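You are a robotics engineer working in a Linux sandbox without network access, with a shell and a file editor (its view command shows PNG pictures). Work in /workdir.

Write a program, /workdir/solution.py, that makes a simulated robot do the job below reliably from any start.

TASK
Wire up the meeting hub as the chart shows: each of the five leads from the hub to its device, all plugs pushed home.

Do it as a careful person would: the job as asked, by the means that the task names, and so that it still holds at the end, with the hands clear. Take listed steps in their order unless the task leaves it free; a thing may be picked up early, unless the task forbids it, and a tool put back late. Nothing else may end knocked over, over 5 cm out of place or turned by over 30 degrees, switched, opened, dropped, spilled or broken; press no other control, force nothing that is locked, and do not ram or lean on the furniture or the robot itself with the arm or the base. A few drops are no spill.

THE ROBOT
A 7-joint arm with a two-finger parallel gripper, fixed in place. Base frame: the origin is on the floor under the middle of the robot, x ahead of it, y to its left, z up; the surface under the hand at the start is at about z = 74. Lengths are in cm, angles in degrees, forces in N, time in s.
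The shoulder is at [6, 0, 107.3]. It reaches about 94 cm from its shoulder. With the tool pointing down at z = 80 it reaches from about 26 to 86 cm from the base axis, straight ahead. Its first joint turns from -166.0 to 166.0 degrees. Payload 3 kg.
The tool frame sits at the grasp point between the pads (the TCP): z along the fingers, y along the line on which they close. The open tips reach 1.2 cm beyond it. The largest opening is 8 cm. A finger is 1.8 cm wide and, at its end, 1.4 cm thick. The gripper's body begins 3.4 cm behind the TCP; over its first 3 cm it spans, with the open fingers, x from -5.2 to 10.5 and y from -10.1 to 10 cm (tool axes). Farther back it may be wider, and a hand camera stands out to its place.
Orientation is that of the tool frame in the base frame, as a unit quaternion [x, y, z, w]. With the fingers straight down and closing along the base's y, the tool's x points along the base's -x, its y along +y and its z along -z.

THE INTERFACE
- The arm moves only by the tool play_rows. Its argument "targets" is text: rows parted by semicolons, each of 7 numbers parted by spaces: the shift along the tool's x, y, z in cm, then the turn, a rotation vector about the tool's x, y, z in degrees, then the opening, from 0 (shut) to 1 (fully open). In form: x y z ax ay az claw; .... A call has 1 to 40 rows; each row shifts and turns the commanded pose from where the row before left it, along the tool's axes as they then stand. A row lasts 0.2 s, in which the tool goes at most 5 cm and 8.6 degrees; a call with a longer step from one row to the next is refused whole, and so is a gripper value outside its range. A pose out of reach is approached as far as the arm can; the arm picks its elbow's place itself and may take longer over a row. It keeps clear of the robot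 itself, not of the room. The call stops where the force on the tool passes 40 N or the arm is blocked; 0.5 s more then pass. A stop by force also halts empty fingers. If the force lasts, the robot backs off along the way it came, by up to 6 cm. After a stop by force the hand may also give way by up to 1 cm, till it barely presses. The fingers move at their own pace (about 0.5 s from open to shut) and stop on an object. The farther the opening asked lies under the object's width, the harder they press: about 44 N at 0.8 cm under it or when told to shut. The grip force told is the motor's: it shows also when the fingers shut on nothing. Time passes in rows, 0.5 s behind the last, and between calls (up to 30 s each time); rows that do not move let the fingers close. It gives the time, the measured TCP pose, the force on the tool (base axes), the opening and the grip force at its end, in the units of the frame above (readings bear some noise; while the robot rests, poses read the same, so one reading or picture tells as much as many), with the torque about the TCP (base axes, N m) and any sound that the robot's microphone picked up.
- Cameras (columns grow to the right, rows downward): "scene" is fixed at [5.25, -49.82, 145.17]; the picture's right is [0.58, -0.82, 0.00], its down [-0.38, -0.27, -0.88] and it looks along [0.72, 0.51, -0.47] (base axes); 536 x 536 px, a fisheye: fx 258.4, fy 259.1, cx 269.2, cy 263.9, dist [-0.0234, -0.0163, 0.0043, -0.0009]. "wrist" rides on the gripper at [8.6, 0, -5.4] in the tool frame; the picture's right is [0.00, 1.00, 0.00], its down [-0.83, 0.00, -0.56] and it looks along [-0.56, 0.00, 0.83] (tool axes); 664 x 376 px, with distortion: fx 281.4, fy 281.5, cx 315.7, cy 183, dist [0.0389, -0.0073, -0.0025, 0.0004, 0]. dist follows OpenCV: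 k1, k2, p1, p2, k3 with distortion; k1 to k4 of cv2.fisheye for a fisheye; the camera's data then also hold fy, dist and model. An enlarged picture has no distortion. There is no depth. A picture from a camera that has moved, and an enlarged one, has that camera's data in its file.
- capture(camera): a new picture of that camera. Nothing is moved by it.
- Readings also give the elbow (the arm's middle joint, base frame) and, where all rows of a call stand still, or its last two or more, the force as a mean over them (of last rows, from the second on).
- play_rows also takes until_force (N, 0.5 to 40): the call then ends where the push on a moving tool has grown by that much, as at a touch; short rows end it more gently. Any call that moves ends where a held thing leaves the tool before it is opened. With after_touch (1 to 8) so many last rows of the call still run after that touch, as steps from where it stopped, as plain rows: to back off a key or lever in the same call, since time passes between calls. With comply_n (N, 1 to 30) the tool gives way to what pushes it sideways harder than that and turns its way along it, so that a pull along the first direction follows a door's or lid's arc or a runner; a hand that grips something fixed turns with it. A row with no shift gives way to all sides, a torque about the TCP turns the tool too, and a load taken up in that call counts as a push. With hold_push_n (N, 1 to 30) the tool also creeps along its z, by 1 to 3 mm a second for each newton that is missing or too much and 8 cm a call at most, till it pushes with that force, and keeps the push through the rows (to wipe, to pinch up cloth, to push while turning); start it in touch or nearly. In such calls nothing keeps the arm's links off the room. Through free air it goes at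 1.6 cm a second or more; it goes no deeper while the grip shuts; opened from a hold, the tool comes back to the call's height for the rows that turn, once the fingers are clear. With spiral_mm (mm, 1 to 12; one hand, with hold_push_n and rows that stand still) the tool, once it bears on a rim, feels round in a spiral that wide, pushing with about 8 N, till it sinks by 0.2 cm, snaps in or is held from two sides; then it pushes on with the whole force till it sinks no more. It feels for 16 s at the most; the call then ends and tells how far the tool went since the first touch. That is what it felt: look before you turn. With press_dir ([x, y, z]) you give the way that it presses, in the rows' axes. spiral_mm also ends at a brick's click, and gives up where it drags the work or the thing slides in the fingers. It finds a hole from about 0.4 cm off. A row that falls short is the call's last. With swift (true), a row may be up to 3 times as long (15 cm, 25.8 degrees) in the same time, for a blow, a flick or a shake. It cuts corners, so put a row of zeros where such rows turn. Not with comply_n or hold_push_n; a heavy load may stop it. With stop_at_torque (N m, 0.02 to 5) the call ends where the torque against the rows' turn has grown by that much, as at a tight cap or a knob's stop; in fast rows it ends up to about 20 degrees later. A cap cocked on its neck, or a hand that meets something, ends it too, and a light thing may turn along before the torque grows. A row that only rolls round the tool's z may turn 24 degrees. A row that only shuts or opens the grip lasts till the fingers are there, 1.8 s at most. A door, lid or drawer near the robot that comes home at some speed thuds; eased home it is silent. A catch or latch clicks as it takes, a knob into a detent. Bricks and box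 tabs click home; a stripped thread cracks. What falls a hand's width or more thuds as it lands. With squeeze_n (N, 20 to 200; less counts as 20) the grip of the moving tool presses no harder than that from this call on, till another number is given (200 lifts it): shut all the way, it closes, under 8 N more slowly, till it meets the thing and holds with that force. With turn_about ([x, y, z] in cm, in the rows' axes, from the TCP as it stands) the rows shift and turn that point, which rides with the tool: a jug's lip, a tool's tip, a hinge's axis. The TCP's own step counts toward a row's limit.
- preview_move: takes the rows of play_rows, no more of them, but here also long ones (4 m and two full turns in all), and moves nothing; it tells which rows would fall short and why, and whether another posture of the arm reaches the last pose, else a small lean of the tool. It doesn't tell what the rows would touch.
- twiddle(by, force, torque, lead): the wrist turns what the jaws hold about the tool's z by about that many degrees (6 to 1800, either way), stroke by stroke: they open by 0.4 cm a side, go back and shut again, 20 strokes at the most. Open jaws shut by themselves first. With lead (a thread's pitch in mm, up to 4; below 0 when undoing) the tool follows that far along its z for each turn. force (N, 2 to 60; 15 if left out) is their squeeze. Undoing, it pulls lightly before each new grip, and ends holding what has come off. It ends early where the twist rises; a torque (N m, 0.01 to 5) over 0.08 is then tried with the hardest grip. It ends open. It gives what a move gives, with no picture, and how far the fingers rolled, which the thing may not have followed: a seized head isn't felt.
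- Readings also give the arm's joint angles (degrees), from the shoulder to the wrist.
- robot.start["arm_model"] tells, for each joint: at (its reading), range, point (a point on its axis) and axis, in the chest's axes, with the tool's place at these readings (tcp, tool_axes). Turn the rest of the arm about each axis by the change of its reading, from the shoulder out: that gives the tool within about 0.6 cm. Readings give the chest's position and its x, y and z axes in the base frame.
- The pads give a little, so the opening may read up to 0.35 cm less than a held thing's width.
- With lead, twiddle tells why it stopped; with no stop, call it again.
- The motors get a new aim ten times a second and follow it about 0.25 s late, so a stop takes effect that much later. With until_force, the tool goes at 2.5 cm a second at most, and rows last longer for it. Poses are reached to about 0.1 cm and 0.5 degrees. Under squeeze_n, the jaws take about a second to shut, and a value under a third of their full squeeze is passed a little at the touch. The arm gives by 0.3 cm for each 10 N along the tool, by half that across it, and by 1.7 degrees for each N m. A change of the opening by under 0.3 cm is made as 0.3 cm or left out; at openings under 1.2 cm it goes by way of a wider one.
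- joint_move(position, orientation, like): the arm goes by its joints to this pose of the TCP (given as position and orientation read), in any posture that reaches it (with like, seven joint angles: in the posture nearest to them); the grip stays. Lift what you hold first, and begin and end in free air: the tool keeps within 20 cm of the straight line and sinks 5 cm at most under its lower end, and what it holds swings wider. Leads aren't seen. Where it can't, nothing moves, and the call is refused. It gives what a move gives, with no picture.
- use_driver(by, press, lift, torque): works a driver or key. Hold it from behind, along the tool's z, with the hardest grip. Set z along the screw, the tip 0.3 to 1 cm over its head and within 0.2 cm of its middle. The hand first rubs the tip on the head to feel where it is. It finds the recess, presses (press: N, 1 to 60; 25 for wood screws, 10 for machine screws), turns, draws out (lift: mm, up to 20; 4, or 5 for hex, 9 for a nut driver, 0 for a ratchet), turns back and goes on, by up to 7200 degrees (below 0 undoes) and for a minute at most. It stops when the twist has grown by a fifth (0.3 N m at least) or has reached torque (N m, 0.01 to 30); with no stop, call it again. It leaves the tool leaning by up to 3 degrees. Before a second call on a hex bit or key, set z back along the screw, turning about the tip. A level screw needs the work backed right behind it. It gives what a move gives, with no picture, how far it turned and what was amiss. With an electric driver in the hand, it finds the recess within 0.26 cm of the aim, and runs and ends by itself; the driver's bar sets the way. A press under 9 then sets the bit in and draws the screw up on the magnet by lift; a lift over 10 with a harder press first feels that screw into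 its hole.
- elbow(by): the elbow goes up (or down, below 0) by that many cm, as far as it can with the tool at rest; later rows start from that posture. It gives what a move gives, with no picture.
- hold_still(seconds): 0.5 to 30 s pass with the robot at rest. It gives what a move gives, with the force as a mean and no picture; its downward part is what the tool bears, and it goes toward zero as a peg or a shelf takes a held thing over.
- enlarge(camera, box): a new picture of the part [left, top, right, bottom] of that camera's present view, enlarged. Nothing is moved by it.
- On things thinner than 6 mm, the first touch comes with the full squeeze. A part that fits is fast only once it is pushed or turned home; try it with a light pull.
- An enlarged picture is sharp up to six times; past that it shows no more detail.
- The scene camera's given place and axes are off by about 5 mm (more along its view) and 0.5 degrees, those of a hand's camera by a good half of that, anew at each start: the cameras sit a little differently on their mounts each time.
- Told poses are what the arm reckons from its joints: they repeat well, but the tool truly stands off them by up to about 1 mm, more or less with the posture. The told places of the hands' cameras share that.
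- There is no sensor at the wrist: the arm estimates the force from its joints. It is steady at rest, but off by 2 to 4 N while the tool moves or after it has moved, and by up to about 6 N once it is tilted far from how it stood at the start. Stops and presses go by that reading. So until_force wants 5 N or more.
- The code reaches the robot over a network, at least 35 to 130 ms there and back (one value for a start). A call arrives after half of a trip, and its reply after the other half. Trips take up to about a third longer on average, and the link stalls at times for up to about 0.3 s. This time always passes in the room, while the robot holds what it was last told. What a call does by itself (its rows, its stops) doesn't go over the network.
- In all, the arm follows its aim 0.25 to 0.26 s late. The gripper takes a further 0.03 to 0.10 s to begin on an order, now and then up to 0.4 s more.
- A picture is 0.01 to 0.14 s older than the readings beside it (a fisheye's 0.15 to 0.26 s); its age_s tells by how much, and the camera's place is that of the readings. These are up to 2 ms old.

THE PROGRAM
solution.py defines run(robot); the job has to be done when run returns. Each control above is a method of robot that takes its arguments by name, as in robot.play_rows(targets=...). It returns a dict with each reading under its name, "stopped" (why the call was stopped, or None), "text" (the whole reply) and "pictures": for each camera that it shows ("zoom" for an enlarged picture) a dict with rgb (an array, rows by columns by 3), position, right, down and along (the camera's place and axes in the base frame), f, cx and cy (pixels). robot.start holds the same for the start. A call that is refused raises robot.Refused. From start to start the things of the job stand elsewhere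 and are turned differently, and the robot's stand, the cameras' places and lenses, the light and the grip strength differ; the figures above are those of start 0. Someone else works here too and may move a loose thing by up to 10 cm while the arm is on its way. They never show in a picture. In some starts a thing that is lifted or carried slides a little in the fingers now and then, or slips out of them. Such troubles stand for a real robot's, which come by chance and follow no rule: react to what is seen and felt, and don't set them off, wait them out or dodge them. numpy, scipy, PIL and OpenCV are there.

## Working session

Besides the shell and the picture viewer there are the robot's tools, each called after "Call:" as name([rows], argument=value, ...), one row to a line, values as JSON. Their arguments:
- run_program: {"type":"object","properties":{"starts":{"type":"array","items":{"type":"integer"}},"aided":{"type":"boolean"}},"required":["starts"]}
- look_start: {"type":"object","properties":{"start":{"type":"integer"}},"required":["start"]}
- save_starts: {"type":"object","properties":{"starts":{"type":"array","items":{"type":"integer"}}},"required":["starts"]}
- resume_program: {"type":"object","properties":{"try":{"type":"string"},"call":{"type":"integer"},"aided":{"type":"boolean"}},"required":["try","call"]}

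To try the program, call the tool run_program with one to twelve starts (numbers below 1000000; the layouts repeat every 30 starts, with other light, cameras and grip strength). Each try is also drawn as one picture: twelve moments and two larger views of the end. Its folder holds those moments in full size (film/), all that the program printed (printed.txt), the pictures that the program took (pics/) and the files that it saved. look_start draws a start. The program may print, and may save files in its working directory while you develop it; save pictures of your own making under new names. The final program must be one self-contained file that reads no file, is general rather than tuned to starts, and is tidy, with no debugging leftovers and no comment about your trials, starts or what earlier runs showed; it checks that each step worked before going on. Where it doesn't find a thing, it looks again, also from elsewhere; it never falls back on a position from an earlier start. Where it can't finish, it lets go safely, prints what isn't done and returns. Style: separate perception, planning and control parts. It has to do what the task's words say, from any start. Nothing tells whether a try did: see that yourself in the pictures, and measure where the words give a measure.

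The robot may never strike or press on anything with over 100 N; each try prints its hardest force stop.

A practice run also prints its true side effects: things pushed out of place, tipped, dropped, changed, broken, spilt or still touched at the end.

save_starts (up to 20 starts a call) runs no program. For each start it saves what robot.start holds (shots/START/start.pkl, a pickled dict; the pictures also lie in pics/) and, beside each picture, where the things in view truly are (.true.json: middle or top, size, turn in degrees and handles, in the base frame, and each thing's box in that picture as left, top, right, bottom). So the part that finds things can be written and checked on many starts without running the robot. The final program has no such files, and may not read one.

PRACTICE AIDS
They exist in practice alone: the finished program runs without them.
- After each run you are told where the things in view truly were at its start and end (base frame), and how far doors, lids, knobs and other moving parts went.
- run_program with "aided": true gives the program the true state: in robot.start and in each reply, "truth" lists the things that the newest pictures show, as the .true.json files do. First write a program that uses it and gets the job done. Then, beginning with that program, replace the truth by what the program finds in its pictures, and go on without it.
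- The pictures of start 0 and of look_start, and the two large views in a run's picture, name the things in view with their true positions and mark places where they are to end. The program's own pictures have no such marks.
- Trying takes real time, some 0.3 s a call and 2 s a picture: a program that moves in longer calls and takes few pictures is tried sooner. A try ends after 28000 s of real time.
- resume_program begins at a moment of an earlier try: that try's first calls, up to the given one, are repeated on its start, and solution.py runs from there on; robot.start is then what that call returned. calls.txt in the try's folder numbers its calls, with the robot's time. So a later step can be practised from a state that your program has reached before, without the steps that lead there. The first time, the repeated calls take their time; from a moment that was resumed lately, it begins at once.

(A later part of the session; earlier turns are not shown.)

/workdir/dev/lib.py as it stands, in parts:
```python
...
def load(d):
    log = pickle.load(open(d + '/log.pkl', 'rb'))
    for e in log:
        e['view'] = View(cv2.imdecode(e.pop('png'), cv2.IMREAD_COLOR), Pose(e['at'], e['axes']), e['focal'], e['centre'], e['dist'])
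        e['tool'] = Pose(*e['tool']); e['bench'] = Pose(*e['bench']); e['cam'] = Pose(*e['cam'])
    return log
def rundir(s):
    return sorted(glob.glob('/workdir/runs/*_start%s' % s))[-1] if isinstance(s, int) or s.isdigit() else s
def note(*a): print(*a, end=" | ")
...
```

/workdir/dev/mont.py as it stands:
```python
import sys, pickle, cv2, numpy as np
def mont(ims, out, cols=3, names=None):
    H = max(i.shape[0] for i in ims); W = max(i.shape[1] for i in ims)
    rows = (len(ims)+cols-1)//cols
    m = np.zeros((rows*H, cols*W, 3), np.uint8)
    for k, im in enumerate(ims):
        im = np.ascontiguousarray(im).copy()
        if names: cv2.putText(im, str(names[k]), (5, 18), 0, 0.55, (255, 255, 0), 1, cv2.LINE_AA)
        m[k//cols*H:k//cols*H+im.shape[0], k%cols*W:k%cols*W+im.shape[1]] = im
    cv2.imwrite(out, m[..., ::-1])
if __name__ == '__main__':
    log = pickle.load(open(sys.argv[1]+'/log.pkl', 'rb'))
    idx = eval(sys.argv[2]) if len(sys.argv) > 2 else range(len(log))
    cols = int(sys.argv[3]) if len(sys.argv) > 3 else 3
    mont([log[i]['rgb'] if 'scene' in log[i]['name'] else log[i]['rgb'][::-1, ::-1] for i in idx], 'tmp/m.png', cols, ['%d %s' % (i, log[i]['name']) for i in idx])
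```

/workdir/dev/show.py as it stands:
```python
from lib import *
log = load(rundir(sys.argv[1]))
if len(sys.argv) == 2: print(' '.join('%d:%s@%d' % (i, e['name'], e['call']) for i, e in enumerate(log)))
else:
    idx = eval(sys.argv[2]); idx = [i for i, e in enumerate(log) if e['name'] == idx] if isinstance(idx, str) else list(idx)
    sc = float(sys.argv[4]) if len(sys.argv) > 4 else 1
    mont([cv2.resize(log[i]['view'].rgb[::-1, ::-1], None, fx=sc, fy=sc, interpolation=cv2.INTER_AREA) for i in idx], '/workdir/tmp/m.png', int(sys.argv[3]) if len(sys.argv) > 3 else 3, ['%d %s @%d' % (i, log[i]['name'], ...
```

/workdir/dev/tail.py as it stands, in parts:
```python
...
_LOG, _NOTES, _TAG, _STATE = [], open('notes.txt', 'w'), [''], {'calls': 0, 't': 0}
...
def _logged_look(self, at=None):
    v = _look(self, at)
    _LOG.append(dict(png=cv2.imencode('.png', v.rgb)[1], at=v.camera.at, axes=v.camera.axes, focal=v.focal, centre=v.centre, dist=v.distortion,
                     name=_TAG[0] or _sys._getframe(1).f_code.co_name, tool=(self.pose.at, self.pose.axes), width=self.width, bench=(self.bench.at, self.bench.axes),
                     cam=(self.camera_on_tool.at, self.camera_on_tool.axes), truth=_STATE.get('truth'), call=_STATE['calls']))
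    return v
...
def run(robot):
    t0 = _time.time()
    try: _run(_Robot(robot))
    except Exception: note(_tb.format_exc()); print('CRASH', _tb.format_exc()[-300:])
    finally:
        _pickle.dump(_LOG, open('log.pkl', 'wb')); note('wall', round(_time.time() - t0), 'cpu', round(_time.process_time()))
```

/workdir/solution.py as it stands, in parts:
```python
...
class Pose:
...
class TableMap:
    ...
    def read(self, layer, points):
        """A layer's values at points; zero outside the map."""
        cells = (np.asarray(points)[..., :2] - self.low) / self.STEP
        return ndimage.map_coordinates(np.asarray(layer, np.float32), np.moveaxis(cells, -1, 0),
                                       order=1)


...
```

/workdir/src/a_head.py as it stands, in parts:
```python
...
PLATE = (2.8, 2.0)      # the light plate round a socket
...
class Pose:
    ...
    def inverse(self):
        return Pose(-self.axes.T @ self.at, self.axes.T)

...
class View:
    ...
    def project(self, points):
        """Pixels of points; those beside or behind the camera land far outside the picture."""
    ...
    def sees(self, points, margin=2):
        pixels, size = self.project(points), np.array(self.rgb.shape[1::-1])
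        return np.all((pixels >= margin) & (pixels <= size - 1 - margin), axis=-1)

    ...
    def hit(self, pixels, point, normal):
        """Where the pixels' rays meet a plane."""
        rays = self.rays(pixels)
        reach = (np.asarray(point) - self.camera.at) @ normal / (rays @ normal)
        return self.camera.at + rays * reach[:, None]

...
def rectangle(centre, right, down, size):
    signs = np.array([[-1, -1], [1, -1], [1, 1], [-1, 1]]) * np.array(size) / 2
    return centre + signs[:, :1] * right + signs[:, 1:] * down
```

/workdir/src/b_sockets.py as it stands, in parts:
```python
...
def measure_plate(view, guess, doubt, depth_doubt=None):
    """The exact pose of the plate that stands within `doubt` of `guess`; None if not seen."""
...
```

```bash
cd /workdir && diff runs/009_start132/solution.py runs/011_start132/solution.py | tail -n +231 | head -120; sed -n 1,200p runs/011_start132/replies.txt | grep -E "^(6[5-9]|7[0-9]) " | cut -c1-420
```

```text
> 
1173,1176c1240
<         arm.move(grasp.pose.shifted(2.0 * Z))
<         stopped = arm.play([grasp.pose], step=0.5, rest=1, until_force=7)
<         if stopped and arm.pose.at[2] > grasp.pose.at[2] + 0.25:
<             raise Trouble("the fingers came down on something")
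---
>         self.lower_fingers(grasp)
1204a1269
>         ahead = (end.plug.at - arm.pose.at) @ end.plug.axes[:, 0]
1206,1207c1271
<             grasp.pose.at * [1, 1, 0] + end.plug.at[2] * Z
<             + np.linalg.norm((end.plug.at - grasp.pose.at)[:2]) * direction(heading),
---
>             grasp.pose.at * [1, 1, 0] + end.plug.at[2] * Z + ahead * direction(heading),
1209c1273
<         drawn = grasp.pose.shifted(0.15 * Z - grasp.slide_back * direction(heading))
---
>         drawn = arm.aim.shifted(0.25 * Z - grasp.slide_back * direction(heading))
1221,1224c1285,1286
<         plug, share = fit_plug(view, socket.colour, guess, [0.3, 0.2, 0.3, 1, 6, 1],
<                                (40, 20, 8, 4))
<         note('held', round(share, 2), guess.local(plug.at).round(2), Rotation.from_matrix(guess.axes.T @ plug.axes).as_rotvec(degrees=True).round(1), arm.width)
<         if share < 0.4:
---
>         plug = find_held_plug(view, socket.colour, guess)
>         if plug is None:
1226c1288,1292
<         return arm.camera_on_tool @ view.camera.inverse() @ plug
---
>         note('held', guess.local(plug.at).round(2), Rotation.from_matrix(guess.axes.T @ plug.axes).as_rotvec(degrees=True).round(1), arm.width)
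>         held = arm.camera_on_tool @ view.camera.inverse() @ plug
>         if abs(lean_for(held) - socket.lean) > 13:
>             raise Trouble("the plug sits askew in the fingers")
>         return held
1235c1301
<         for aside in (3.5 * side, -3.5 * side):
---
>         for aside in (5.8 * side, -5.8 * side):
1237c1303
<             arm.travel(home.shifted([-4.5, aside, 3.2]))
---
>             arm.travel(home.shifted([-4.5, aside, 3.5]))
1261c1327
<         if stopped and gap() > tip - 0.3:
---
>         if stopped and gap() > tip - 0.25:
1265,1268c1331,1332
<             note('spiral', round(gap(), 2), (arm.pose.at - home.at).round(2), arm.force.round(1), arm.reading['text'][:200])
<             if gap() > tip - 0.3:
<                 return False
<         for _ in range(6):
---
>             note('spiral', round(gap(), 2), (arm.pose.at - home.at).round(2), arm.force.round(1), arm.reading['text'][-300:])
>         for _ in range(9):
1270c1334,1337
<             if push > 31 or (arm.sounds and push > 10):
---
>             if push > 30 or (arm.sounds and push > 12):
>                 break
>             if arm.play([arm.aim.shifted(np.clip((33 - push) / 45, 0.12, 0.45) * X)], step=0.25,
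>                         rest=1):
1272,1273d1338
<             arm.play([arm.aim.shifted((max(gap(), 0) + 0.25) * X)], step=0.2, rest=1,
<                      until_force=float(np.clip(34 - push, 5, 15)))
1306c1371
<             if goal:
---
>             if goal and self.can_take(pinch):
1312c1377
<         arm.move(pinch.pose.shifted(1.3 * Z), goal.shifted(1.3 * Z), step=0.5, until_force=12)
---
>         arm.move(arm.aim.shifted(1.3 * Z), goal.shifted(1.3 * Z), step=0.5, until_force=12)
1344c1409,1410
<         note('end', end.socket, end.place.round(1), end.plug and round(end.plug.heading), grasps and (round(grasps[0].cost, 1), round(grasps[0].opening, 1), grasps[0].pose.at.round(1)))
---
>         grasp = next((g for g in grasps[:6] if self.can_take(g)), None)
>         note('END', end.socket, end.place.round(1), end.plug and round(end.plug.heading), len(grasps), grasp and '%.1f open %.1f gap %.1f' % (grasp.cost, grasp.opening, grasp.gap))
1346,1347c1412,1413
<             if grasps:
<                 self.plug_in(end, grasps[0])
---
>             if grasp:
>                 self.plug_in(end, grasp)
65 play_rows {} 2 | t: 62.1 | position: [42.85, 48.72, 76.92] | wrist_force: [-0.1, -1.0, -0.2] | gripper_width: 2.29 | grip_force: 0.0 | joint angles: [-88.1, -46.2, 145.8, 115.6, 65.3, 20.2, -37.6] | joints allow a turn about the tool's z of: [160.0, -190.0]
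66 play_rows {'until_force': 7} 4 | t: 63.5 | position: [42.88, 48.66, 75.59] | wrist_force: [-0.6, -1.9, 0.3] | gripper_width: 2.29 | grip_force: 0.1 | joint angles: [-86.5, -49.3, 144.2, 114.1, 70.1, 21.5, -40.3] | joints allow a turn about the tool's z of: [160.0, -180.0]
67 play_rows {'until_force': 6} 6 | t: 64.7 | position: [42.89, 48.66, 75.59] | wrist_force: [-0.2, -0.6, 0.0] | gripper_width: 2.29 | grip_force: 0.1 | joint angles: [-86.4, -49.3, 144.1, 114.1, 70.1, 21.5, -40.3] | joints allow a turn about the tool's z of: [160.0, -180.0] | stopped in row 3: the force on the tool changed by as much as was asked; the commanded pose now lies on the row's line, as far along as the to
68 play_rows {'squeeze_n': 200} 3 | t: 66.0 | position: [42.89, 48.66, 75.61] | wrist_force: [-0.4, -1.2, 0.1] | mean force: [-0.46, -1.19, 0.17] | gripper_width: 1.12 | grip_force: 31.5 | joint angles: [-86.4, -49.3, 144.1, 114.1, 70.1, 21.5, -40.3] | joints allow a turn about the tool's z of: [160.0, -180.0]
69 play_rows {} 9 | t: 68.4 | position: [41.43, 47.24, 80.72] | wrist_force: [-0.5, -0.4, -1.4] | gripper_width: 1.12 | grip_force: 31.1 | joint angles: [-79.7, -41.5, 137.7, 121.7, 65.5, 22.9, -37.3] | joints allow a turn about the tool's z of: [160.0, -190.0]
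70 play_rows {} 3 | t: 70.3 | position: [47.53, 46.69, 81.17] | wrist_force: [-0.6, -1.2, -0.5] | gripper_width: 1.12 | grip_force: 30.5 | joint angles: [-86.9, -44.6, 137.4, 115.1, 63.5, 26.9, -39.1] | joints allow a turn about the tool's z of: [160.0, -190.0]
73 play_rows {} 5 | t: 72.3 | position: [44.95, 52.14, 78.27] | wrist_force: [0.1, -1.8, -0.2] | gripper_width: 1.12 | grip_force: 31.3 | joint angles: [-85.2, -51.3, 139.7, 108.2, 64.6, 26.9, -32.9] | joints allow a turn about the tool's z of: [150.0, -190.0]
74 play_rows {} 2 | t: 73.2 | position: [45.19, 52.4, 78.28] | wrist_force: [-0.8, -2.3, -0.3] | gripper_width: 1.12 | grip_force: 31.5 | joint angles: [-85.4, -51.8, 139.6, 107.3, 64.3, 27.3, -32.5] | joints allow a turn about the tool's z of: [150.0, -200.0]
76 play_rows {'until_force': 8} 7 | t: 75.5 | position: [46.41, 53.69, 78.22] | wrist_force: [-0.9, -1.2, -1.1] | gripper_width: 1.12 | grip_force: 30.8 | joint angles: [-86.6, -54.1, 139.2, 103.5, 63.2, 29.2, -30.9] | joints allow a turn about the tool's z of: [150.0, -200.0] | stopped in row 7: the force on the tool changed by as much as was asked; the commanded pose now lies on the row's line, as far along as the 
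77 play_rows {} 3 | t: 76.7 | position: [46.44, 53.73, 78.23] | wrist_force: [-9.3, -10.2, 2.1] | gripper_width: 1.12 | grip_force: 31.1 | joint angles: [-86.7, -54.2, 139.0, 103.2, 63.0, 29.6, -30.6] | joints allow a turn about the tool's z of: [150.0, -200.0]
78 play_rows {} 3 | t: 77.8 | position: [46.77, 54.04, 78.23] | wrist_force: [-11.5, -10.4, 3.4] | gripper_width: 1.12 | grip_force: 31.1 | joint angles: [-87.0, -54.8, 138.9, 102.2, 62.7, 30.2, -30.2] | joints allow a turn about the tool's z of: [150.0, -200.0] | heard: snap
79 play_rows {} 2 | t: 78.8 | position: [46.76, 54.04, 78.22] | wrist_force: [-4.0, -1.7, 0.7] | gripper_width: 1.12 | grip_force: 31.0 | joint angles: [-87.0, -54.7, 139.0, 102.3, 62.9, 30.0, -30.3] | joints allow a turn about the tool's z of: [150.0, -200.0]
```

```bash
cd /workdir && python - <<'E'
s=open('dev/tail.py').read()
s=s.replace("png=cv2.imencode('.png', v.rgb)[1]","png=cv2.imencode('.jpg', v.rgb[..., ::-1], [cv2.IMWRITE_JPEG_QUALITY, 96, cv2.IMWRITE_JPEG_SAMPLING_FACTOR, cv2.IMWRITE_JPEG_SAMPLING_FACTOR_444])[1]")
s=s.replace("_pickle.dump(_LOG, open('log.pkl', 'wb')); note(","[_pickle.dump(_LOG[i:i + 100], open('log%02d.pkl' % (i // 100), 'wb')) for i in range(0, min(len(_LOG), 300), 100)]; note(")
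s=s.replace("call=_STATE['calls']))","call=_STATE['calls'], mount=(self.mount.at, self.mount.axes), joints=self.reading['joint angles']))")
open('dev/tail.py','w').write(s)
s=open('dev/lib.py').read()
s=s.replace("log = pickle.load(open(d + '/log.pkl', 'rb'))","log = sum([pickle.load(open(f, 'rb')) for f in sorted(glob.glob(d + '/log*.pkl'))], [])\n    flip = 1 if os.path.exists(d + '/log.pkl') else -1")
s=s.replace("cv2.imdecode(e.pop('png'), cv2.IMREAD_COLOR)","np.ascontiguousarray(cv2.imdecode(e.pop('png'), cv2.IMREAD_COLOR)[..., ::flip])")
s=s.replace("e['cam'] = Pose(*e['cam'])","e['cam'] = Pose(*e['cam']); e['mount'] = Pose(*e.get('mount', (np.zeros(3), np.eye(3))))")
open('dev/lib.py','w').write(s)
E
cat > build.sh <<'E'
#!/bin/sh
cd /workdir && cat src/*.py dev/tail.py > solution.py && echo "$1" >> solution.py && python -m py_compile solution.py && rm -rf __pycache__
E
./build.sh "Job.MOST_ROUNDS = 2"; tail -3 solution.py
```

```text
    finally:
        [_pickle.dump(_LOG[i:i + 100], open('log%02d.pkl' % (i // 100), 'wb')) for i in range(0, min(len(_LOG), 300), 100)]; note('wall', round(_time.time() - t0), 'cpu', round(_time.process_time()))
Job.MOST_ROUNDS = 2
```

Call:
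run_program(starts=[132], aided=true)

```text
start 132: the program ran to its end; ended at 139 s after 147 calls; force stops 0; side effects: none; picture: runs/012_start132/film.png
truly, at the start (base frame, cm): green lead middle [16.0, 56.6, 74.3]; green plug middle [29.2, 64.2, 74.6], turned -81.0 degrees; green plug middle [30.8, 53.3, 74.6], turned -81.0 degrees; red lead middle [5.4, 71.6, 74.3]; red plug middle [16.6, 81.8, 74.6], turned -69.0 degrees; red plug middle [20.6, 71.5, 74.6], turned -69.0 degrees; orange lead middle [38.4, 34.8, 74.3]; orange plug middle [43.4, 49.0, 74.6], turned -44.0 degrees; orange plug middle [51.8, 41.9, 74.6], turned -41.0 degrees; white lead middle [31.3, 42.1, 74.3]; white plug middle [40.3, 54.6, 74.5], turned -55.0 degrees; white plug middle [45.6, 44.4, 74.5], turned -54.0 degrees; yellow lead middle [51.9, 21.6, 74.3]; yellow plug middle [65.1, 28.9, 74.6], turned -82.0 degrees; yellow plug middle [66.6, 18.0, 74.6], turned -82.0 degrees
truly, at the end (base frame, cm): green lead middle [16.0, 56.6, 74.3]; green plug middle [29.2, 64.2, 74.6], turned -81.0 degrees; green plug middle [30.8, 53.3, 74.6], turned -81.0 degrees; red lead middle [5.4, 71.6, 74.3]; red plug middle [16.6, 81.8, 74.6], turned -69.0 degrees; red plug middle [20.6, 71.5, 74.6], turned -69.0 degrees; orange lead middle [39.7, 38.4, 74.8]; orange plug middle [47.3, 54.3, 77.2], turned -44.0 degrees; orange plug middle [51.8, 41.9, 74.6], turned -40.0 degrees; white lead middle [31.5, 41.8, 74.3]; white plug middle [40.3, 54.6, 74.5], turned -55.0 degrees; white plug middle [45.7, 44.4, 74.5], turned -53.0 degrees; yellow lead middle [62.1, 16.4, 74.9]; yellow plug middle [65.3, 29.0, 74.6], turned -48.0 degrees; yellow plug middle [76.4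, 25.2, 77.2], turned -44.0 degrees; drinking glass middle [38.7, 96.7, 78.4], turned -45.0 degrees
Not done: the green lead at its device
Not done: the red lead at its device
Not done: the green lead at the hub
Not done: the red lead at the hub
Not done: the white lead at the hub
Not done: the yellow lead at the hub
Not done: the orange lead at its device
Not done: the white lead at its device
```

```bash
cd /workdir; ls -la runs/012_start132; cut -c1-160 runs/012_start132/notes.txt; cd dev && python show.py 132
```

```text
total 5648
drwxr-xr-x  4 agent agent    4096 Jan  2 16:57 .
drwxr-xr-x 25 agent agent    4096 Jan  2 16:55 ..
-rw-r--r--  1 agent agent    2953 Jan  1  1970 calls.txt
drwxr-xr-x  2 agent agent    4096 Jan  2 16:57 film
-rw-r--r--  1 agent agent 1041115 Jan  1  1970 film.png
-rw-r--r--  1 agent agent 4614726 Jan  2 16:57 log00.pkl
-rw-r--r--  1 agent agent    1270 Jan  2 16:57 notes.txt
drwxr-xr-x  2 agent agent    4096 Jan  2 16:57 pics
-rw-r--r--  1 agent agent     298 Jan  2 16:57 printed.txt
-rw-r--r--  1 agent agent   20460 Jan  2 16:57 replies.txt
-rw-r--r--  1 agent agent   69897 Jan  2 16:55 solution.py
[28 26s] mount 40 [-0.08  0.05 -0.03] [ 0.28 -0.2  -0.6 ] 0.015
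[48 42s] bench [50.16 53.04 73.88] 45.11 [ 0.1  78.65  0.08]
[51 46s] chart 4 ['growy', 'growy']
[70 62s] END the orange lead at the hub [-7.7  2.1  0.6] 1 42 0.0 open 2.3 gap 0.0
[75 70s] felt 0.3 [-1.1 -0.4 -0.3]
[76 71s] grip 1.12 [ 0.06 -0.01  0.3 ] [-0.8 -0.7 -0.5] [-86.8, -49.1, 144.6, 114.2, 69.3, 21.3, -39.9]
[79 75s] plate [0.01 0.04 0.42]
[80 75s] fit 0.65
[80 75s] held [-0.01  0.06 -0.06] [-0.4 -0.2  0.1] 1.12
[85 81s] in 0.15 [-0.15  0.05 -0.08] [-2.  -0.8 -2.5] []
[86 82s] push 0.11 [-13.1  -0.    0. ] []
[87 83s] push -0.3 [-14.8   0.1   0.2] ['heard: snap']
[110 102s] END the yellow lead at its device [-13.2 -36.2   0.6] -37 28 1.0 open 2.6 gap 0.0
[115 108s] felt 0.3 [-0.6  0.1  0.6]
[116 110s] grip 1.42 [-0.01 -0.01  0.3 ] [-0.9 -0.1  0.4] [-118.0, -53.8, 142.3, 111.1, 104.7, 14.1, -66.1]
[119 115s] plate [ 0.01 -0.1   0.39]
[120 115s] fit 0.61
[120 115s] held [ 0.06  0.05 -0.05] [ 0.1  0.5 -0.5] 1.42
[124 120s] in 0.34 [-0.34  0.11  0.04] [ 2.8 -0.6 -0.4] []
[125 121s] push 0.26 [-8.3  3.   1.1] []
[126 122s] push 0.13 [-16.5   6.9   2.1] []
[127 124s] push -0.19 [-16.5   5.8   0.9] []
[128 125s] push -0.36 [-24.9   9.    3.4] ['heard: snap']
[147 139s] wall 157 cpu 10
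0:find_row@2 1:find_row@3 2:find_row@4 3:find_row@6 4:find_row@7 5:find_row@8 6:find_row@10 7:find_row@11 8:find_row@12 9:calibrate@14 10:calibrate@16 11:calibrate@18 12:calibrate@20 13:calibrate@22 14:calibrate@24 15:calibrate@26 16:calibrate@28 17:study_socket@30 18:study_socket@32 19:study_socket@34 20:study_socket@36 21:study_socket@38 22:study_socket@40 23:study_socket@42 24:study_socket@44 25:study_socket@46 26:study_socket@48 27:read_chart@50 28:read_chart@51 29:survey@54 30:survey@57 31:survey@60 32:survey@63 33:survey@66 34:look_closely@69 35:take@72 36:aim_at@79 37:measure_held@80 38:push_home@84 39:plug_in@91 40:survey@94 41:survey@97 42:survey@100 43:survey@103 44:survey@106 45:look_closely@109 46:take@112 47:aim_at@119 48:measure_held@120 49:push_home@123 50:plug_in@132 51:survey@135 52:survey@138 53:survey@141 54:survey@144 55:survey@147
```

```bash
cd /workdir/dev && cat > t8.py <<'E'
from lib import *
np.set_printoptions(precision=2,suppress=True,linewidth=150)
log=load(rundir('132'))
B=log[36]['bench']
def inb(e): return replace(e['view'],camera=B.inverse()@e['bench']@e['view'].camera)
pl=[]
for e in log[17:27]:
    v=inb(e); c=v.hit([[v.rgb.shape[1]/2,v.rgb.shape[0]/2]],np.zeros(3),X)[0]-0.6*Z
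    p=measure_plate(v,Pose(c),1.3); p2=measure_plate(v,Pose(p.at*[0,1,1]),0.6,0.01); pl.append(p); print(p.at,p2.at,v.camera.at,v.camera.axes[:,2])
ims=[]
for i,k in ((36,4),(47,9),(21,4),(26,9),(38,4),(49,9)):
    v=inb(log[i]); im=v.rgb.copy(); p=pl[k]
    q=measure_plate(v,p,0.6,0.01); q2=measure_plate(v,p,0.6,1.0)
    print(i,v.rgb.shape,v.focal,v.centre,v.camera.at,q and q.at-p.at,q2 and q2.at-p.at)
    cv2.polylines(im,[np.int32(v.project(rectangle(p.at,-Y,-Z,PLATE)))],True,(255,0,0),1)
    if q: cv2.polylines(im,[np.int32(v.project(rectangle(q.at,-Y,-Z,PLATE)))],True,(0,255,0),1)
    ims.append(im[::-1,::-1])
mont(ims,'/workdir/tmp/m.png',2)
E
python t8.py
```

```text
[ 0.05 40.51  3.16] [ 0.   40.51  3.18] [-17.69  40.74  14.56] [ 0.79 -0.   -0.62]
[ 0.01 25.57  3.17] [ 0.   25.57  3.18] [-17.86  25.65  14.55] [ 0.79  0.   -0.61]
[-0.05 11.88  3.19] [-0.   11.88  3.16] [-18.    11.98  14.52] [ 0.79  0.   -0.61]
[-0.05  7.47  3.2 ] [-0.    7.47  3.17] [-18.55   7.76  14.49] [ 0.79  0.   -0.61]
[0.01 3.07 3.2 ] [0.   3.07 3.2 ] [-17.39   3.17  14.48] [ 0.79  0.   -0.61]
[ 0.02 -1.31  3.17] [ 0.   -1.31  3.18] [-17.43  -1.27  14.49] [ 0.79  0.   -0.61]
[-0.03 -5.73  3.22] [-0.   -5.73  3.2 ] [-17.56  -5.62  14.49] [ 0.79  0.   -0.61]
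[  0.01 -16.4    3.24] [  0.   -16.4    3.24] [-17.56 -16.33  14.44] [ 0.79  0.   -0.61]
[  0.02 -26.92   3.23] [  0.   -26.91   3.25] [-17.62 -26.81  14.36] [ 0.79  0.   -0.61]
[  0.01 -38.14   3.23] [  0.   -38.14   3.24] [-17.77 -37.84  14.33] [ 0.79  0.   -0.61]
36 (377, 664, 3) [1610.8 1610.8] [-239.9 -301.6] [-16.15  -2.96  10.63] [0.01 0.04 0.41] [0.18 0.09 0.34]
47 (377, 664, 3) [1688.3 1688.3] [-244.7 -162.1] [-17.44 -44.11   8.46] [ 0.01 -0.1   0.39] [ 0.18 -0.03  0.35]
21 (377, 664, 3) [1583.4 1583.4] [349.3 -23.1] [-17.39   3.17  14.48] [-0.  0.  0.] [ 0.  0. -0.]
26 (377, 664, 3) [1560.6 1560.6] [343.6 -22.8] [-17.77 -37.84  14.33] [ 0. -0. -0.] [-0.  0.  0.]
38 (377, 664, 3) [1209.9 1209.9] [ 315.3 -202. ] [-13.76   2.82   7.63] None None
49 (377, 664, 3) [1209.9 1209.9] [ 315.3 -202. ] [-14.87 -38.43   5.27] None None
```

View /workdir/tmp/m.png

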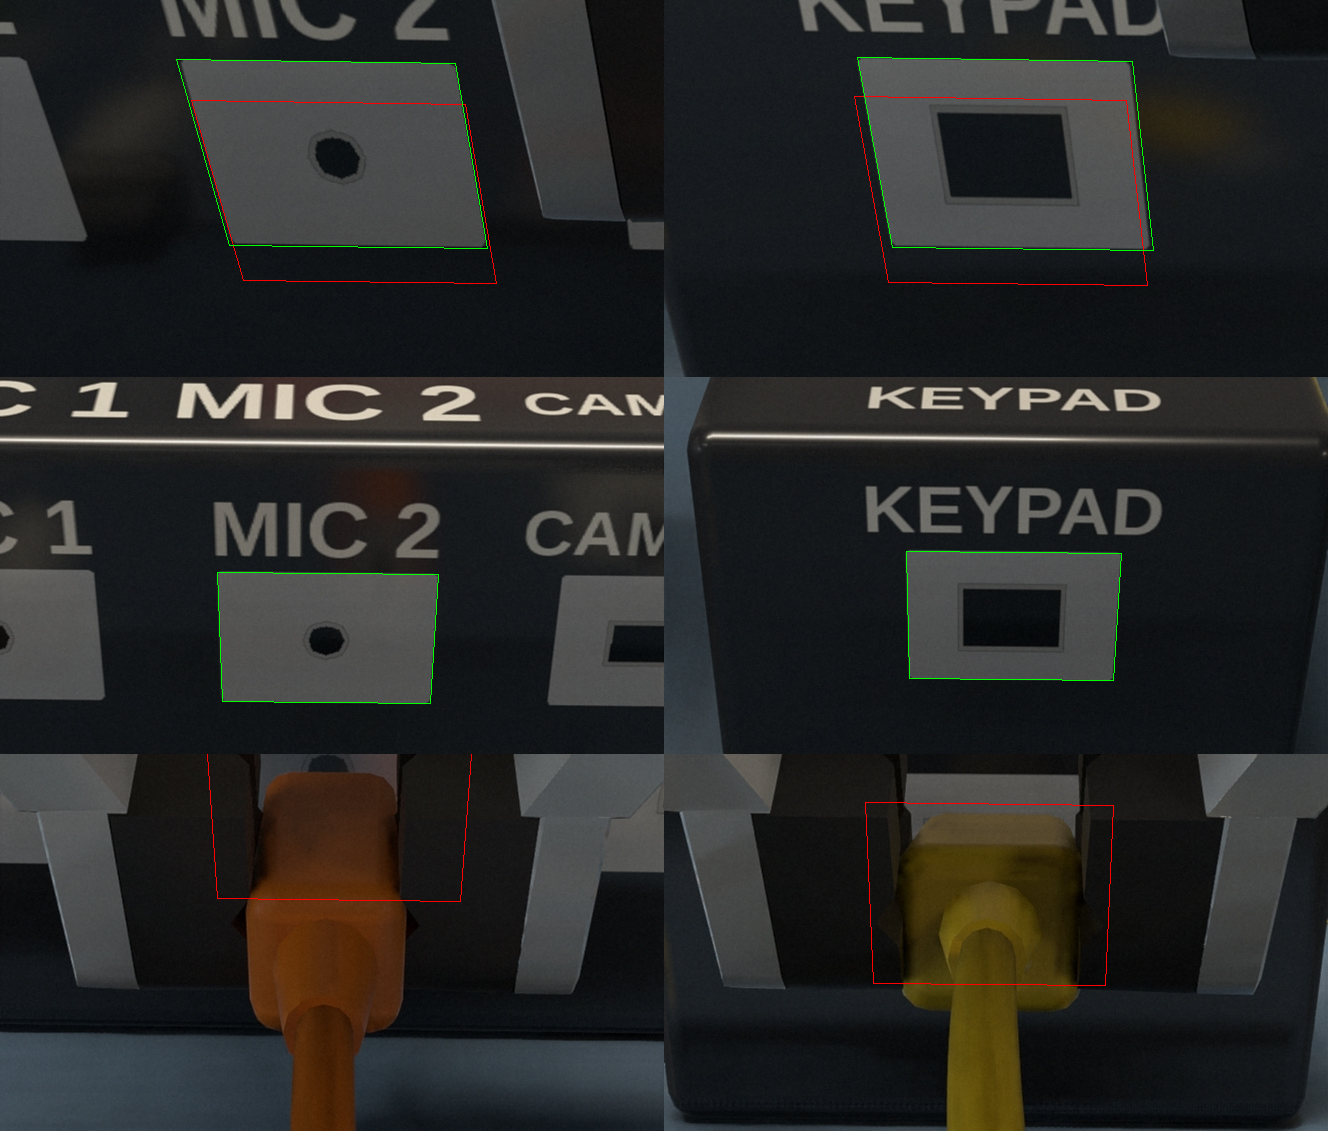

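```bash
cd /workdir/dev && cat > t9.py <<'E'
from lib import *
np.set_printoptions(precision=2,suppress=True,linewidth=170)
log=load(rundir(sys.argv[1]))
st=[e for e in log if e['name']=='study_socket'][-10:]
B=log[-1]['bench']
def inb(e): return replace(e['view'],camera=B.inverse()@e['bench']@e['view'].camera)
pl=[]
for e in st:
    v=inb(e); c=v.hit([[v.rgb.shape[1]/2,v.rgb.shape[0]/2]],np.zeros(3),X)[0]-0.6*Z
    pl.append(measure_plate(v,Pose(c),1.3))
for i,e in enumerate(log):
    if e['name'] in('study_socket','calibrate','find_row'): continue
    v=inb(e); r=[]
    for k,p in enumerate(pl):
        if not v.sees(rectangle(p.at,-Y,-Z,(3.5,3))).all(): continue
        q=measure_plate(v,p,0.6,0.01)
        if q: r.append((v.project(q.at)-v.project(p.at))*281.4/v.focal[0])
    tc=e['tool'].inverse()@e['view'].camera@e['mount'].inverse()
    print(i,e['name'],len(r),np.median(r,axis=0) if r else '',e['width'],tc.at,tc.axes[:,2].round(3).tolist(),e['joints'])
E
python t9.py 132
```

```text
27 read_chart 8 [0.63 1.08] 8.0 [ 8.59 -0.07 -5.45] [-0.562, 0.001, 0.827] [-11.3, -12.4, 66.1, 134.8, 14.5, 23.2, 0.0]
28 read_chart 0  8.0 [ 8.58 -0.08 -5.45] [-0.562, 0.001, 0.827] [-11.3, -12.4, 66.1, 134.8, 14.5, 23.2, 0.0]
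29 survey 2 [0.79 4.04] 8.0 [ 8.57 -0.07 -5.47] [-0.562, 0.0, 0.827] [-63.7, -46.0, 136.7, 77.1, 37.1, 80.0, 24.0]
30 survey 4 [0.83 3.29] 8.0 [ 8.61 -0.05 -5.49] [-0.562, -0.001, 0.827] [-58.8, -28.7, 125.9, 108.3, 29.9, 68.7, 8.6]
31 survey 6 [1.01 3.37] 8.0 [ 8.58 -0.04 -5.47] [-0.563, -0.002, 0.827] [-63.8, -18.5, 116.2, 122.6, 20.4, 62.8, -5.0]
32 survey 6 [0.6  3.07] 8.0 [ 8.6  -0.06 -5.51] [-0.56, -0.001, 0.829] [-81.2, -21.0, 113.0, 122.4, 18.8, 62.4, -24.7]
33 survey 4 [0.86 3.53] 8.0 [ 8.56 -0.04 -5.46] [-0.561, -0.001, 0.828] [-109.3, -34.1, 118.9, 108.0, 25.1, 67.1, -46.2]
34 look_closely 0  8.0 [ 8.61 -0.07 -5.45] [-0.562, -0.0, 0.827] [-89.4, -40.1, 127.9, 84.6, 29.6, 86.8, -10.2]
35 take 3 [1.25 6.38] 2.29 [ 8.62 -0.06 -5.45] [-0.562, 0.0, 0.827] [-86.6, -40.2, 143.3, 118.8, 56.9, 21.3, -31.9]
36 aim_at 1 [2.09 6.64] 1.12 [ 8.59 -0.05 -5.48] [-0.561, -0.0, 0.828] [-87.1, -44.1, 137.6, 115.5, 62.7, 26.8, -38.9]
37 measure_held 0  1.12 [ 8.6  -0.04 -5.48] [-0.561, -0.0, 0.828] [-87.1, -44.1, 137.6, 115.5, 62.7, 26.8, -38.9]
38 push_home 0  1.12 [ 8.6  -0.07 -5.48] [-0.562, -0.0, 0.827] [-85.4, -51.5, 139.6, 107.6, 63.0, 27.6, -31.9]
39 plug_in 0  2.02 [ 8.58 -0.07 -5.46] [-0.561, -0.0, 0.828] [-81.3, -47.3, 135.1, 111.1, 60.3, 29.9, -30.1]
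40 survey 2 [0.81 3.69] 7.99 [ 8.6  -0.05 -5.5 ] [-0.561, 0.0, 0.828] [-60.8, -48.3, 131.6, 76.7, 41.1, 81.4, 22.5]
41 survey 4 [1.01 3.13] 7.99 [ 8.57 -0.08 -5.48] [-0.561, 0.001, 0.828] [-54.4, -32.1, 120.3, 108.1, 34.1, 70.3, 6.1]
42 survey 6 [1.11 2.86] 7.99 [ 8.6  -0.06 -5.48] [-0.562, 0.0, 0.827] [-57.7, -23.1, 109.2, 122.5, 25.9, 64.4, -8.7]
43 survey 5 [1.  3.3] 7.99 [ 8.59 -0.06 -5.48] [-0.561, 0.0, 0.828] [-76.8, -24.2, 108.0, 122.8, 22.8, 63.2, -27.4]
44 survey 4 [0.8  3.47] 7.99 [ 8.58 -0.05 -5.44] [-0.563, 0.0, 0.827] [-107.2, -35.4, 116.1, 108.6, 27.2, 67.4, -47.5]
45 look_closely 0  7.99 [ 8.6  -0.08 -5.47] [-0.562, -0.001, 0.827] [-118.5, -44.9, 121.4, 83.7, 27.9, 84.4, -43.9]
46 take 1 [2.09 5.68] 2.58 [ 8.6  -0.04 -5.46] [-0.561, -0.0, 0.827] [-118.8, -44.5, 143.2, 116.2, 92.1, 11.0, -58.8]
47 aim_at 1 [-0.8   6.12] 1.42 [ 8.57 -0.06 -5.45] [-0.561, 0.001, 0.828] [-130.8, -55.5, 136.4, 95.5, 86.5, 41.3, -87.6]
48 measure_held 0  1.42 [ 8.56 -0.06 -5.45] [-0.561, 0.001, 0.828] [-130.8, -55.5, 136.4, 95.5, 86.5, 41.3, -87.6]
49 push_home 0  1.42 [ 8.61 -0.07 -5.47] [-0.561, 0.001, 0.828] [-126.2, -58.2, 138.5, 95.2, 91.0, 37.4, -86.4]
50 plug_in 0  2.32 [ 8.59 -0.09 -5.47] [-0.562, 0.001, 0.827] [-124.9, -56.0, 136.4, 94.8, 86.9, 38.7, -82.4]
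51 survey 5 [0.61 2.62] 8.0 [ 8.58 -0.1  -5.47] [-0.561, 0.002, 0.828] [-102.3, -44.5, 107.8, 107.1, 36.7, 72.2, -53.4]
52 survey 5 [1.   2.82] 8.0 [ 8.57 -0.06 -5.52] [-0.56, 0.001, 0.828] [-71.6, -39.1, 99.1, 120.5, 37.0, 70.7, -37.4]
53 survey 6 [1.07 2.19] 8.0 [ 8.58 -0.08 -5.47] [-0.56, 0.0, 0.828] [-51.5, -40.3, 98.3, 119.9, 41.7, 73.9, -19.6]
54 survey 4 [1.11 2.33] 8.0 [ 8.59 -0.07 -5.48] [-0.562, 0.001, 0.827] [-47.3, -44.7, 107.5, 105.6, 46.6, 79.0, -1.1]
55 survey 2 [1.19 2.97] 8.0 [ 8.58 -0.05 -5.45] [-0.561, -0.002, 0.828] [-55.8, -56.0, 118.8, 74.2, 52.3, 88.0, 18.5]
```

```bash
cd /workdir/dev && sed -i "s/e\['joints'\])/e.get('joints'))/; s/if e\['name'\] in('study_socket','calibrate','find_row'): continue/if e['name'] in('find_row',): continue/; s/,tc.at,tc.axes\[:,2\].round(3).tolist()//" t9.py && python t9.py 132 | head -19; python t9.py /workdir/runs/009_start132 | head -60; grep -E "^(13|15|21|31|39|5[0-9]|7[0-9]|8[0-2]) " ../runs/009_start132/replies.txt | grep -oE "^[0-9]+|joint angles: [^|]*" | paste - -
```

```text
9 calibrate 5 [0.62 0.85] 8.0 [66.5, -8.5, -10.0, 144.4, -6.0, 34.3, 15.9]
10 calibrate 5 [1.22 0.99] 8.0 [65.7, 6.7, -16.8, 137.9, 77.0, 32.9, -21.8]
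11 calibrate 5 [ 1.92 -0.21] 8.0 [89.5, 19.3, -22.3, 116.8, 7.9, 40.5, 17.9]
12 calibrate 5 [1.7  0.55] 8.0 [97.6, 31.9, -36.6, 121.2, 6.3, 20.3, 49.5]
13 calibrate 5 [ 1.3  -0.55] 8.0 [64.8, 28.2, -10.2, 129.0, 0.7, -1.5, 11.0]
14 calibrate 5 [1.   0.55] 8.0 [17.9, 26.7, 29.0, 127.6, -4.2, 12.2, -31.8]
15 calibrate 5 [1.06 2.62] 8.0 [23.4, 11.9, 17.0, 126.9, -5.0, 36.5, -1.2]
16 calibrate 5 [1.34 0.65] 8.0 [46.8, 11.1, 19.4, 131.0, -62.8, 48.1, 27.9]
17 study_socket 1 [ 0. -0.] 8.0 [66.2, 51.1, 23.9, 80.6, -43.7, 43.3, 64.7]
18 study_socket 1 [ 0. -0.] 8.0 [51.7, 37.3, 22.7, 105.4, -44.9, 29.5, 60.5]
19 study_socket 1 [-0. -0.] 8.0 [38.3, 30.0, 22.0, 118.6, -43.9, 20.2, 50.3]
20 study_socket 1 [ 0. -0.] 8.0 [33.8, 28.0, 21.9, 122.3, -43.4, 17.5, 46.5]
21 study_socket 1 [0. 0.] 8.0 [28.6, 28.6, 22.6, 122.1, -41.4, 16.7, 40.0]
22 study_socket 1 [ 0. -0.] 8.0 [23.2, 28.1, 23.5, 123.6, -39.7, 15.3, 34.3]
23 study_socket 1 [-0.  0.] 8.0 [17.7, 27.9, 24.7, 124.5, -38.0, 14.3, 28.4]
24 study_socket 1 [-0.  0.] 8.0 [3.8, 30.1, 28.7, 123.2, -33.3, 14.6, 13.0]
25 study_socket 1 [0. 0.] 8.0 [-8.8, 34.9, 33.1, 117.6, -31.2, 18.1, 0.0]
26 study_socket 1 [-0. -0.] 8.0 [-17.4, 41.6, 35.2, 107.3, -28.0, 24.3, -13.4]
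27 read_chart 8 [0.63 1.08] 8.0 [-11.3, -12.4, 66.1, 134.8, 14.5, 23.2, 0.0]
3 calibrate 5 [0.89 1.09] 8.0 None
4 calibrate 5 [1.25 1.41] 8.0 None
5 calibrate 5 [0.96 0.26] 8.0 None
6 calibrate 5 [1.73 1.4 ] 8.0 None
7 calibrate 5 [1.64 0.65] 8.0 None
8 calibrate 5 [1.44 1.33] 8.0 None
9 calibrate 5 [1.62 2.53] 8.0 None
10 calibrate 5 [1.27 0.86] 8.0 None
11 study_socket 1 [ 0. -0.] 8.0 None
12 study_socket 1 [-0.  0.] 8.0 None
13 study_socket 1 [0. 0.] 8.0 None
14 study_socket 1 [-0. -0.] 8.0 None
15 study_socket 1 [-0.  0.] 8.0 None
16 study_socket 1 [ 0. -0.] 8.0 None
17 study_socket 1 [-0.  0.] 8.0 None
18 study_socket 1 [-0.  0.] 8.0 None
19 study_socket 1 [ 0. -0.] 8.0 None
20 study_socket 1 [-0.  0.] 8.0 None
21 read_chart 8 [0.93 1.55] 8.0 None
22 read_chart 0  8.0 None
23 read_chart 8 [1.79 2.31] 8.0 None
24 read_chart 0  8.0 None
25 read_chart 9 [0.43 1.11] 8.0 None
26 read_chart 0  8.0 None
27 read_chart 8 [1.59 3.32] 8.0 None
28 read_chart 0  8.0 None
29 read_chart 8 [0.6  3.57] 8.0 None
30 read_chart 0  8.0 None
31 read_chart 6 [2.88 3.44] 8.0 None
32 read_chart 0  8.0 None
33 read_chart 8 [-0.53  3.65] 8.0 None
34 read_chart 0  8.0 None
35 survey 5 [0.2  0.78] 8.0 None
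36 survey 6 [0.52 1.62] 8.0 None
37 survey 6 [0.44 1.3 ] 8.0 None
38 survey 4 [ 0.9  -0.01] 8.0 None
39 survey 2 [ 0.89 -0.49] 8.0 None
40 look_closely 0  8.0 None
41 take 3 [-0.36  0.86] 2.29 None
42 aim_at 0  1.1 None
43 aim_at 1 [0.1  0.19] 1.1 None
44 measure_held 1 [0.07 0.35] 1.1 None
45 push_home 0  1.1 None
46 plug_in 0  2.02 None
47 survey 2 [ 0.98 -0.52] 7.97 None
48 survey 4 [ 0.75 -0.03] 7.97 None
49 survey 6 [0.62 1.19] 7.97 None
50 survey 6 [0.53 1.45] 7.97 None
51 survey 4 [0.51 1.91] 7.97 None
52 look_closely 0  7.97 None
53 take 2 [-0.55  0.86] 2.57 None
54 aim_at 1 [-1.25  1.32] 1.42 None
55 measure_held 0  1.42 None
56 push_home 0  1.42 None
57 plug_in 0  2.32 None
58 survey 4 [0.56 1.21] 8.0 None
59 survey 5 [0.35 1.58] 8.0 None
60 survey 6 [0.63 0.94] 8.0 None
61 survey 4 [ 0.87 -0.13] 8.0 None
62 survey 2 [ 0.77 -0.49] 8.0 None
13	joint angles: [64.5, 29.0, -10.3, 127.9, -2.1, -1.0, 14.2] 
15	joint angles: [17.4, 27.6, 29.3, 126.8, -6.9, 12.2, -28.8] 
21	joint angles: [66.7, 53.0, 24.2, 77.4, -43.7, 44.8, 65.0] 
31	joint angles: [23.6, 28.3, 23.3, 123.4, -40.6, 15.4, 36.3] 
39	joint angles: [-17.5, 41.2, 35.1, 108.1, -28.6, 23.7, -11.7] 
50	joint angles: [-46.2, -10.0, 108.1, 134.8, 3.4, 15.2, 16.2] 
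53	joint angles: [-47.2, 3.1, 93.3, 139.4, -12.5, 12.9, 11.5] 
56	joint angles: [-46.6, -21.8, 122.8, 110.5, 3.8, 33.9, 33.9] 
59	joint angles: [-63.5, 34.5, 92.8, 126.8, -44.8, 33.8, 9.6] 
70	joint angles: [47.9, 53.9, 58.4, 77.0, -34.8, 79.3, 60.0] 
72	joint angles: [10.5, 45.1, 59.0, 82.2, -31.8, 88.8, 25.9] 
74	joint angles: [6.5, 43.4, 43.8, 118.0, -68.5, 28.2, 54.3] 
76	joint angles: [9.1, 47.6, 40.5, 115.7, -73.9, 26.9, 58.1] 
77	joint angles: [10.9, 49.9, 38.3, 114.0, -76.1, 26.0, 59.7] 
78	joint angles: [10.9, 49.9, 38.3, 114.0, -76.1, 26.0, 59.7] 
79	joint angles: [5.8, 40.8, 43.4, 121.8, -69.8, 26.2, 56.5] 
80	joint angles: [4.7, 45.8, 44.2, 114.5, -67.1, 29.6, 49.6] 
82	joint angles: [12.7, 46.3, 43.7, 112.5, -67.9, 31.4, 56.7] 
```

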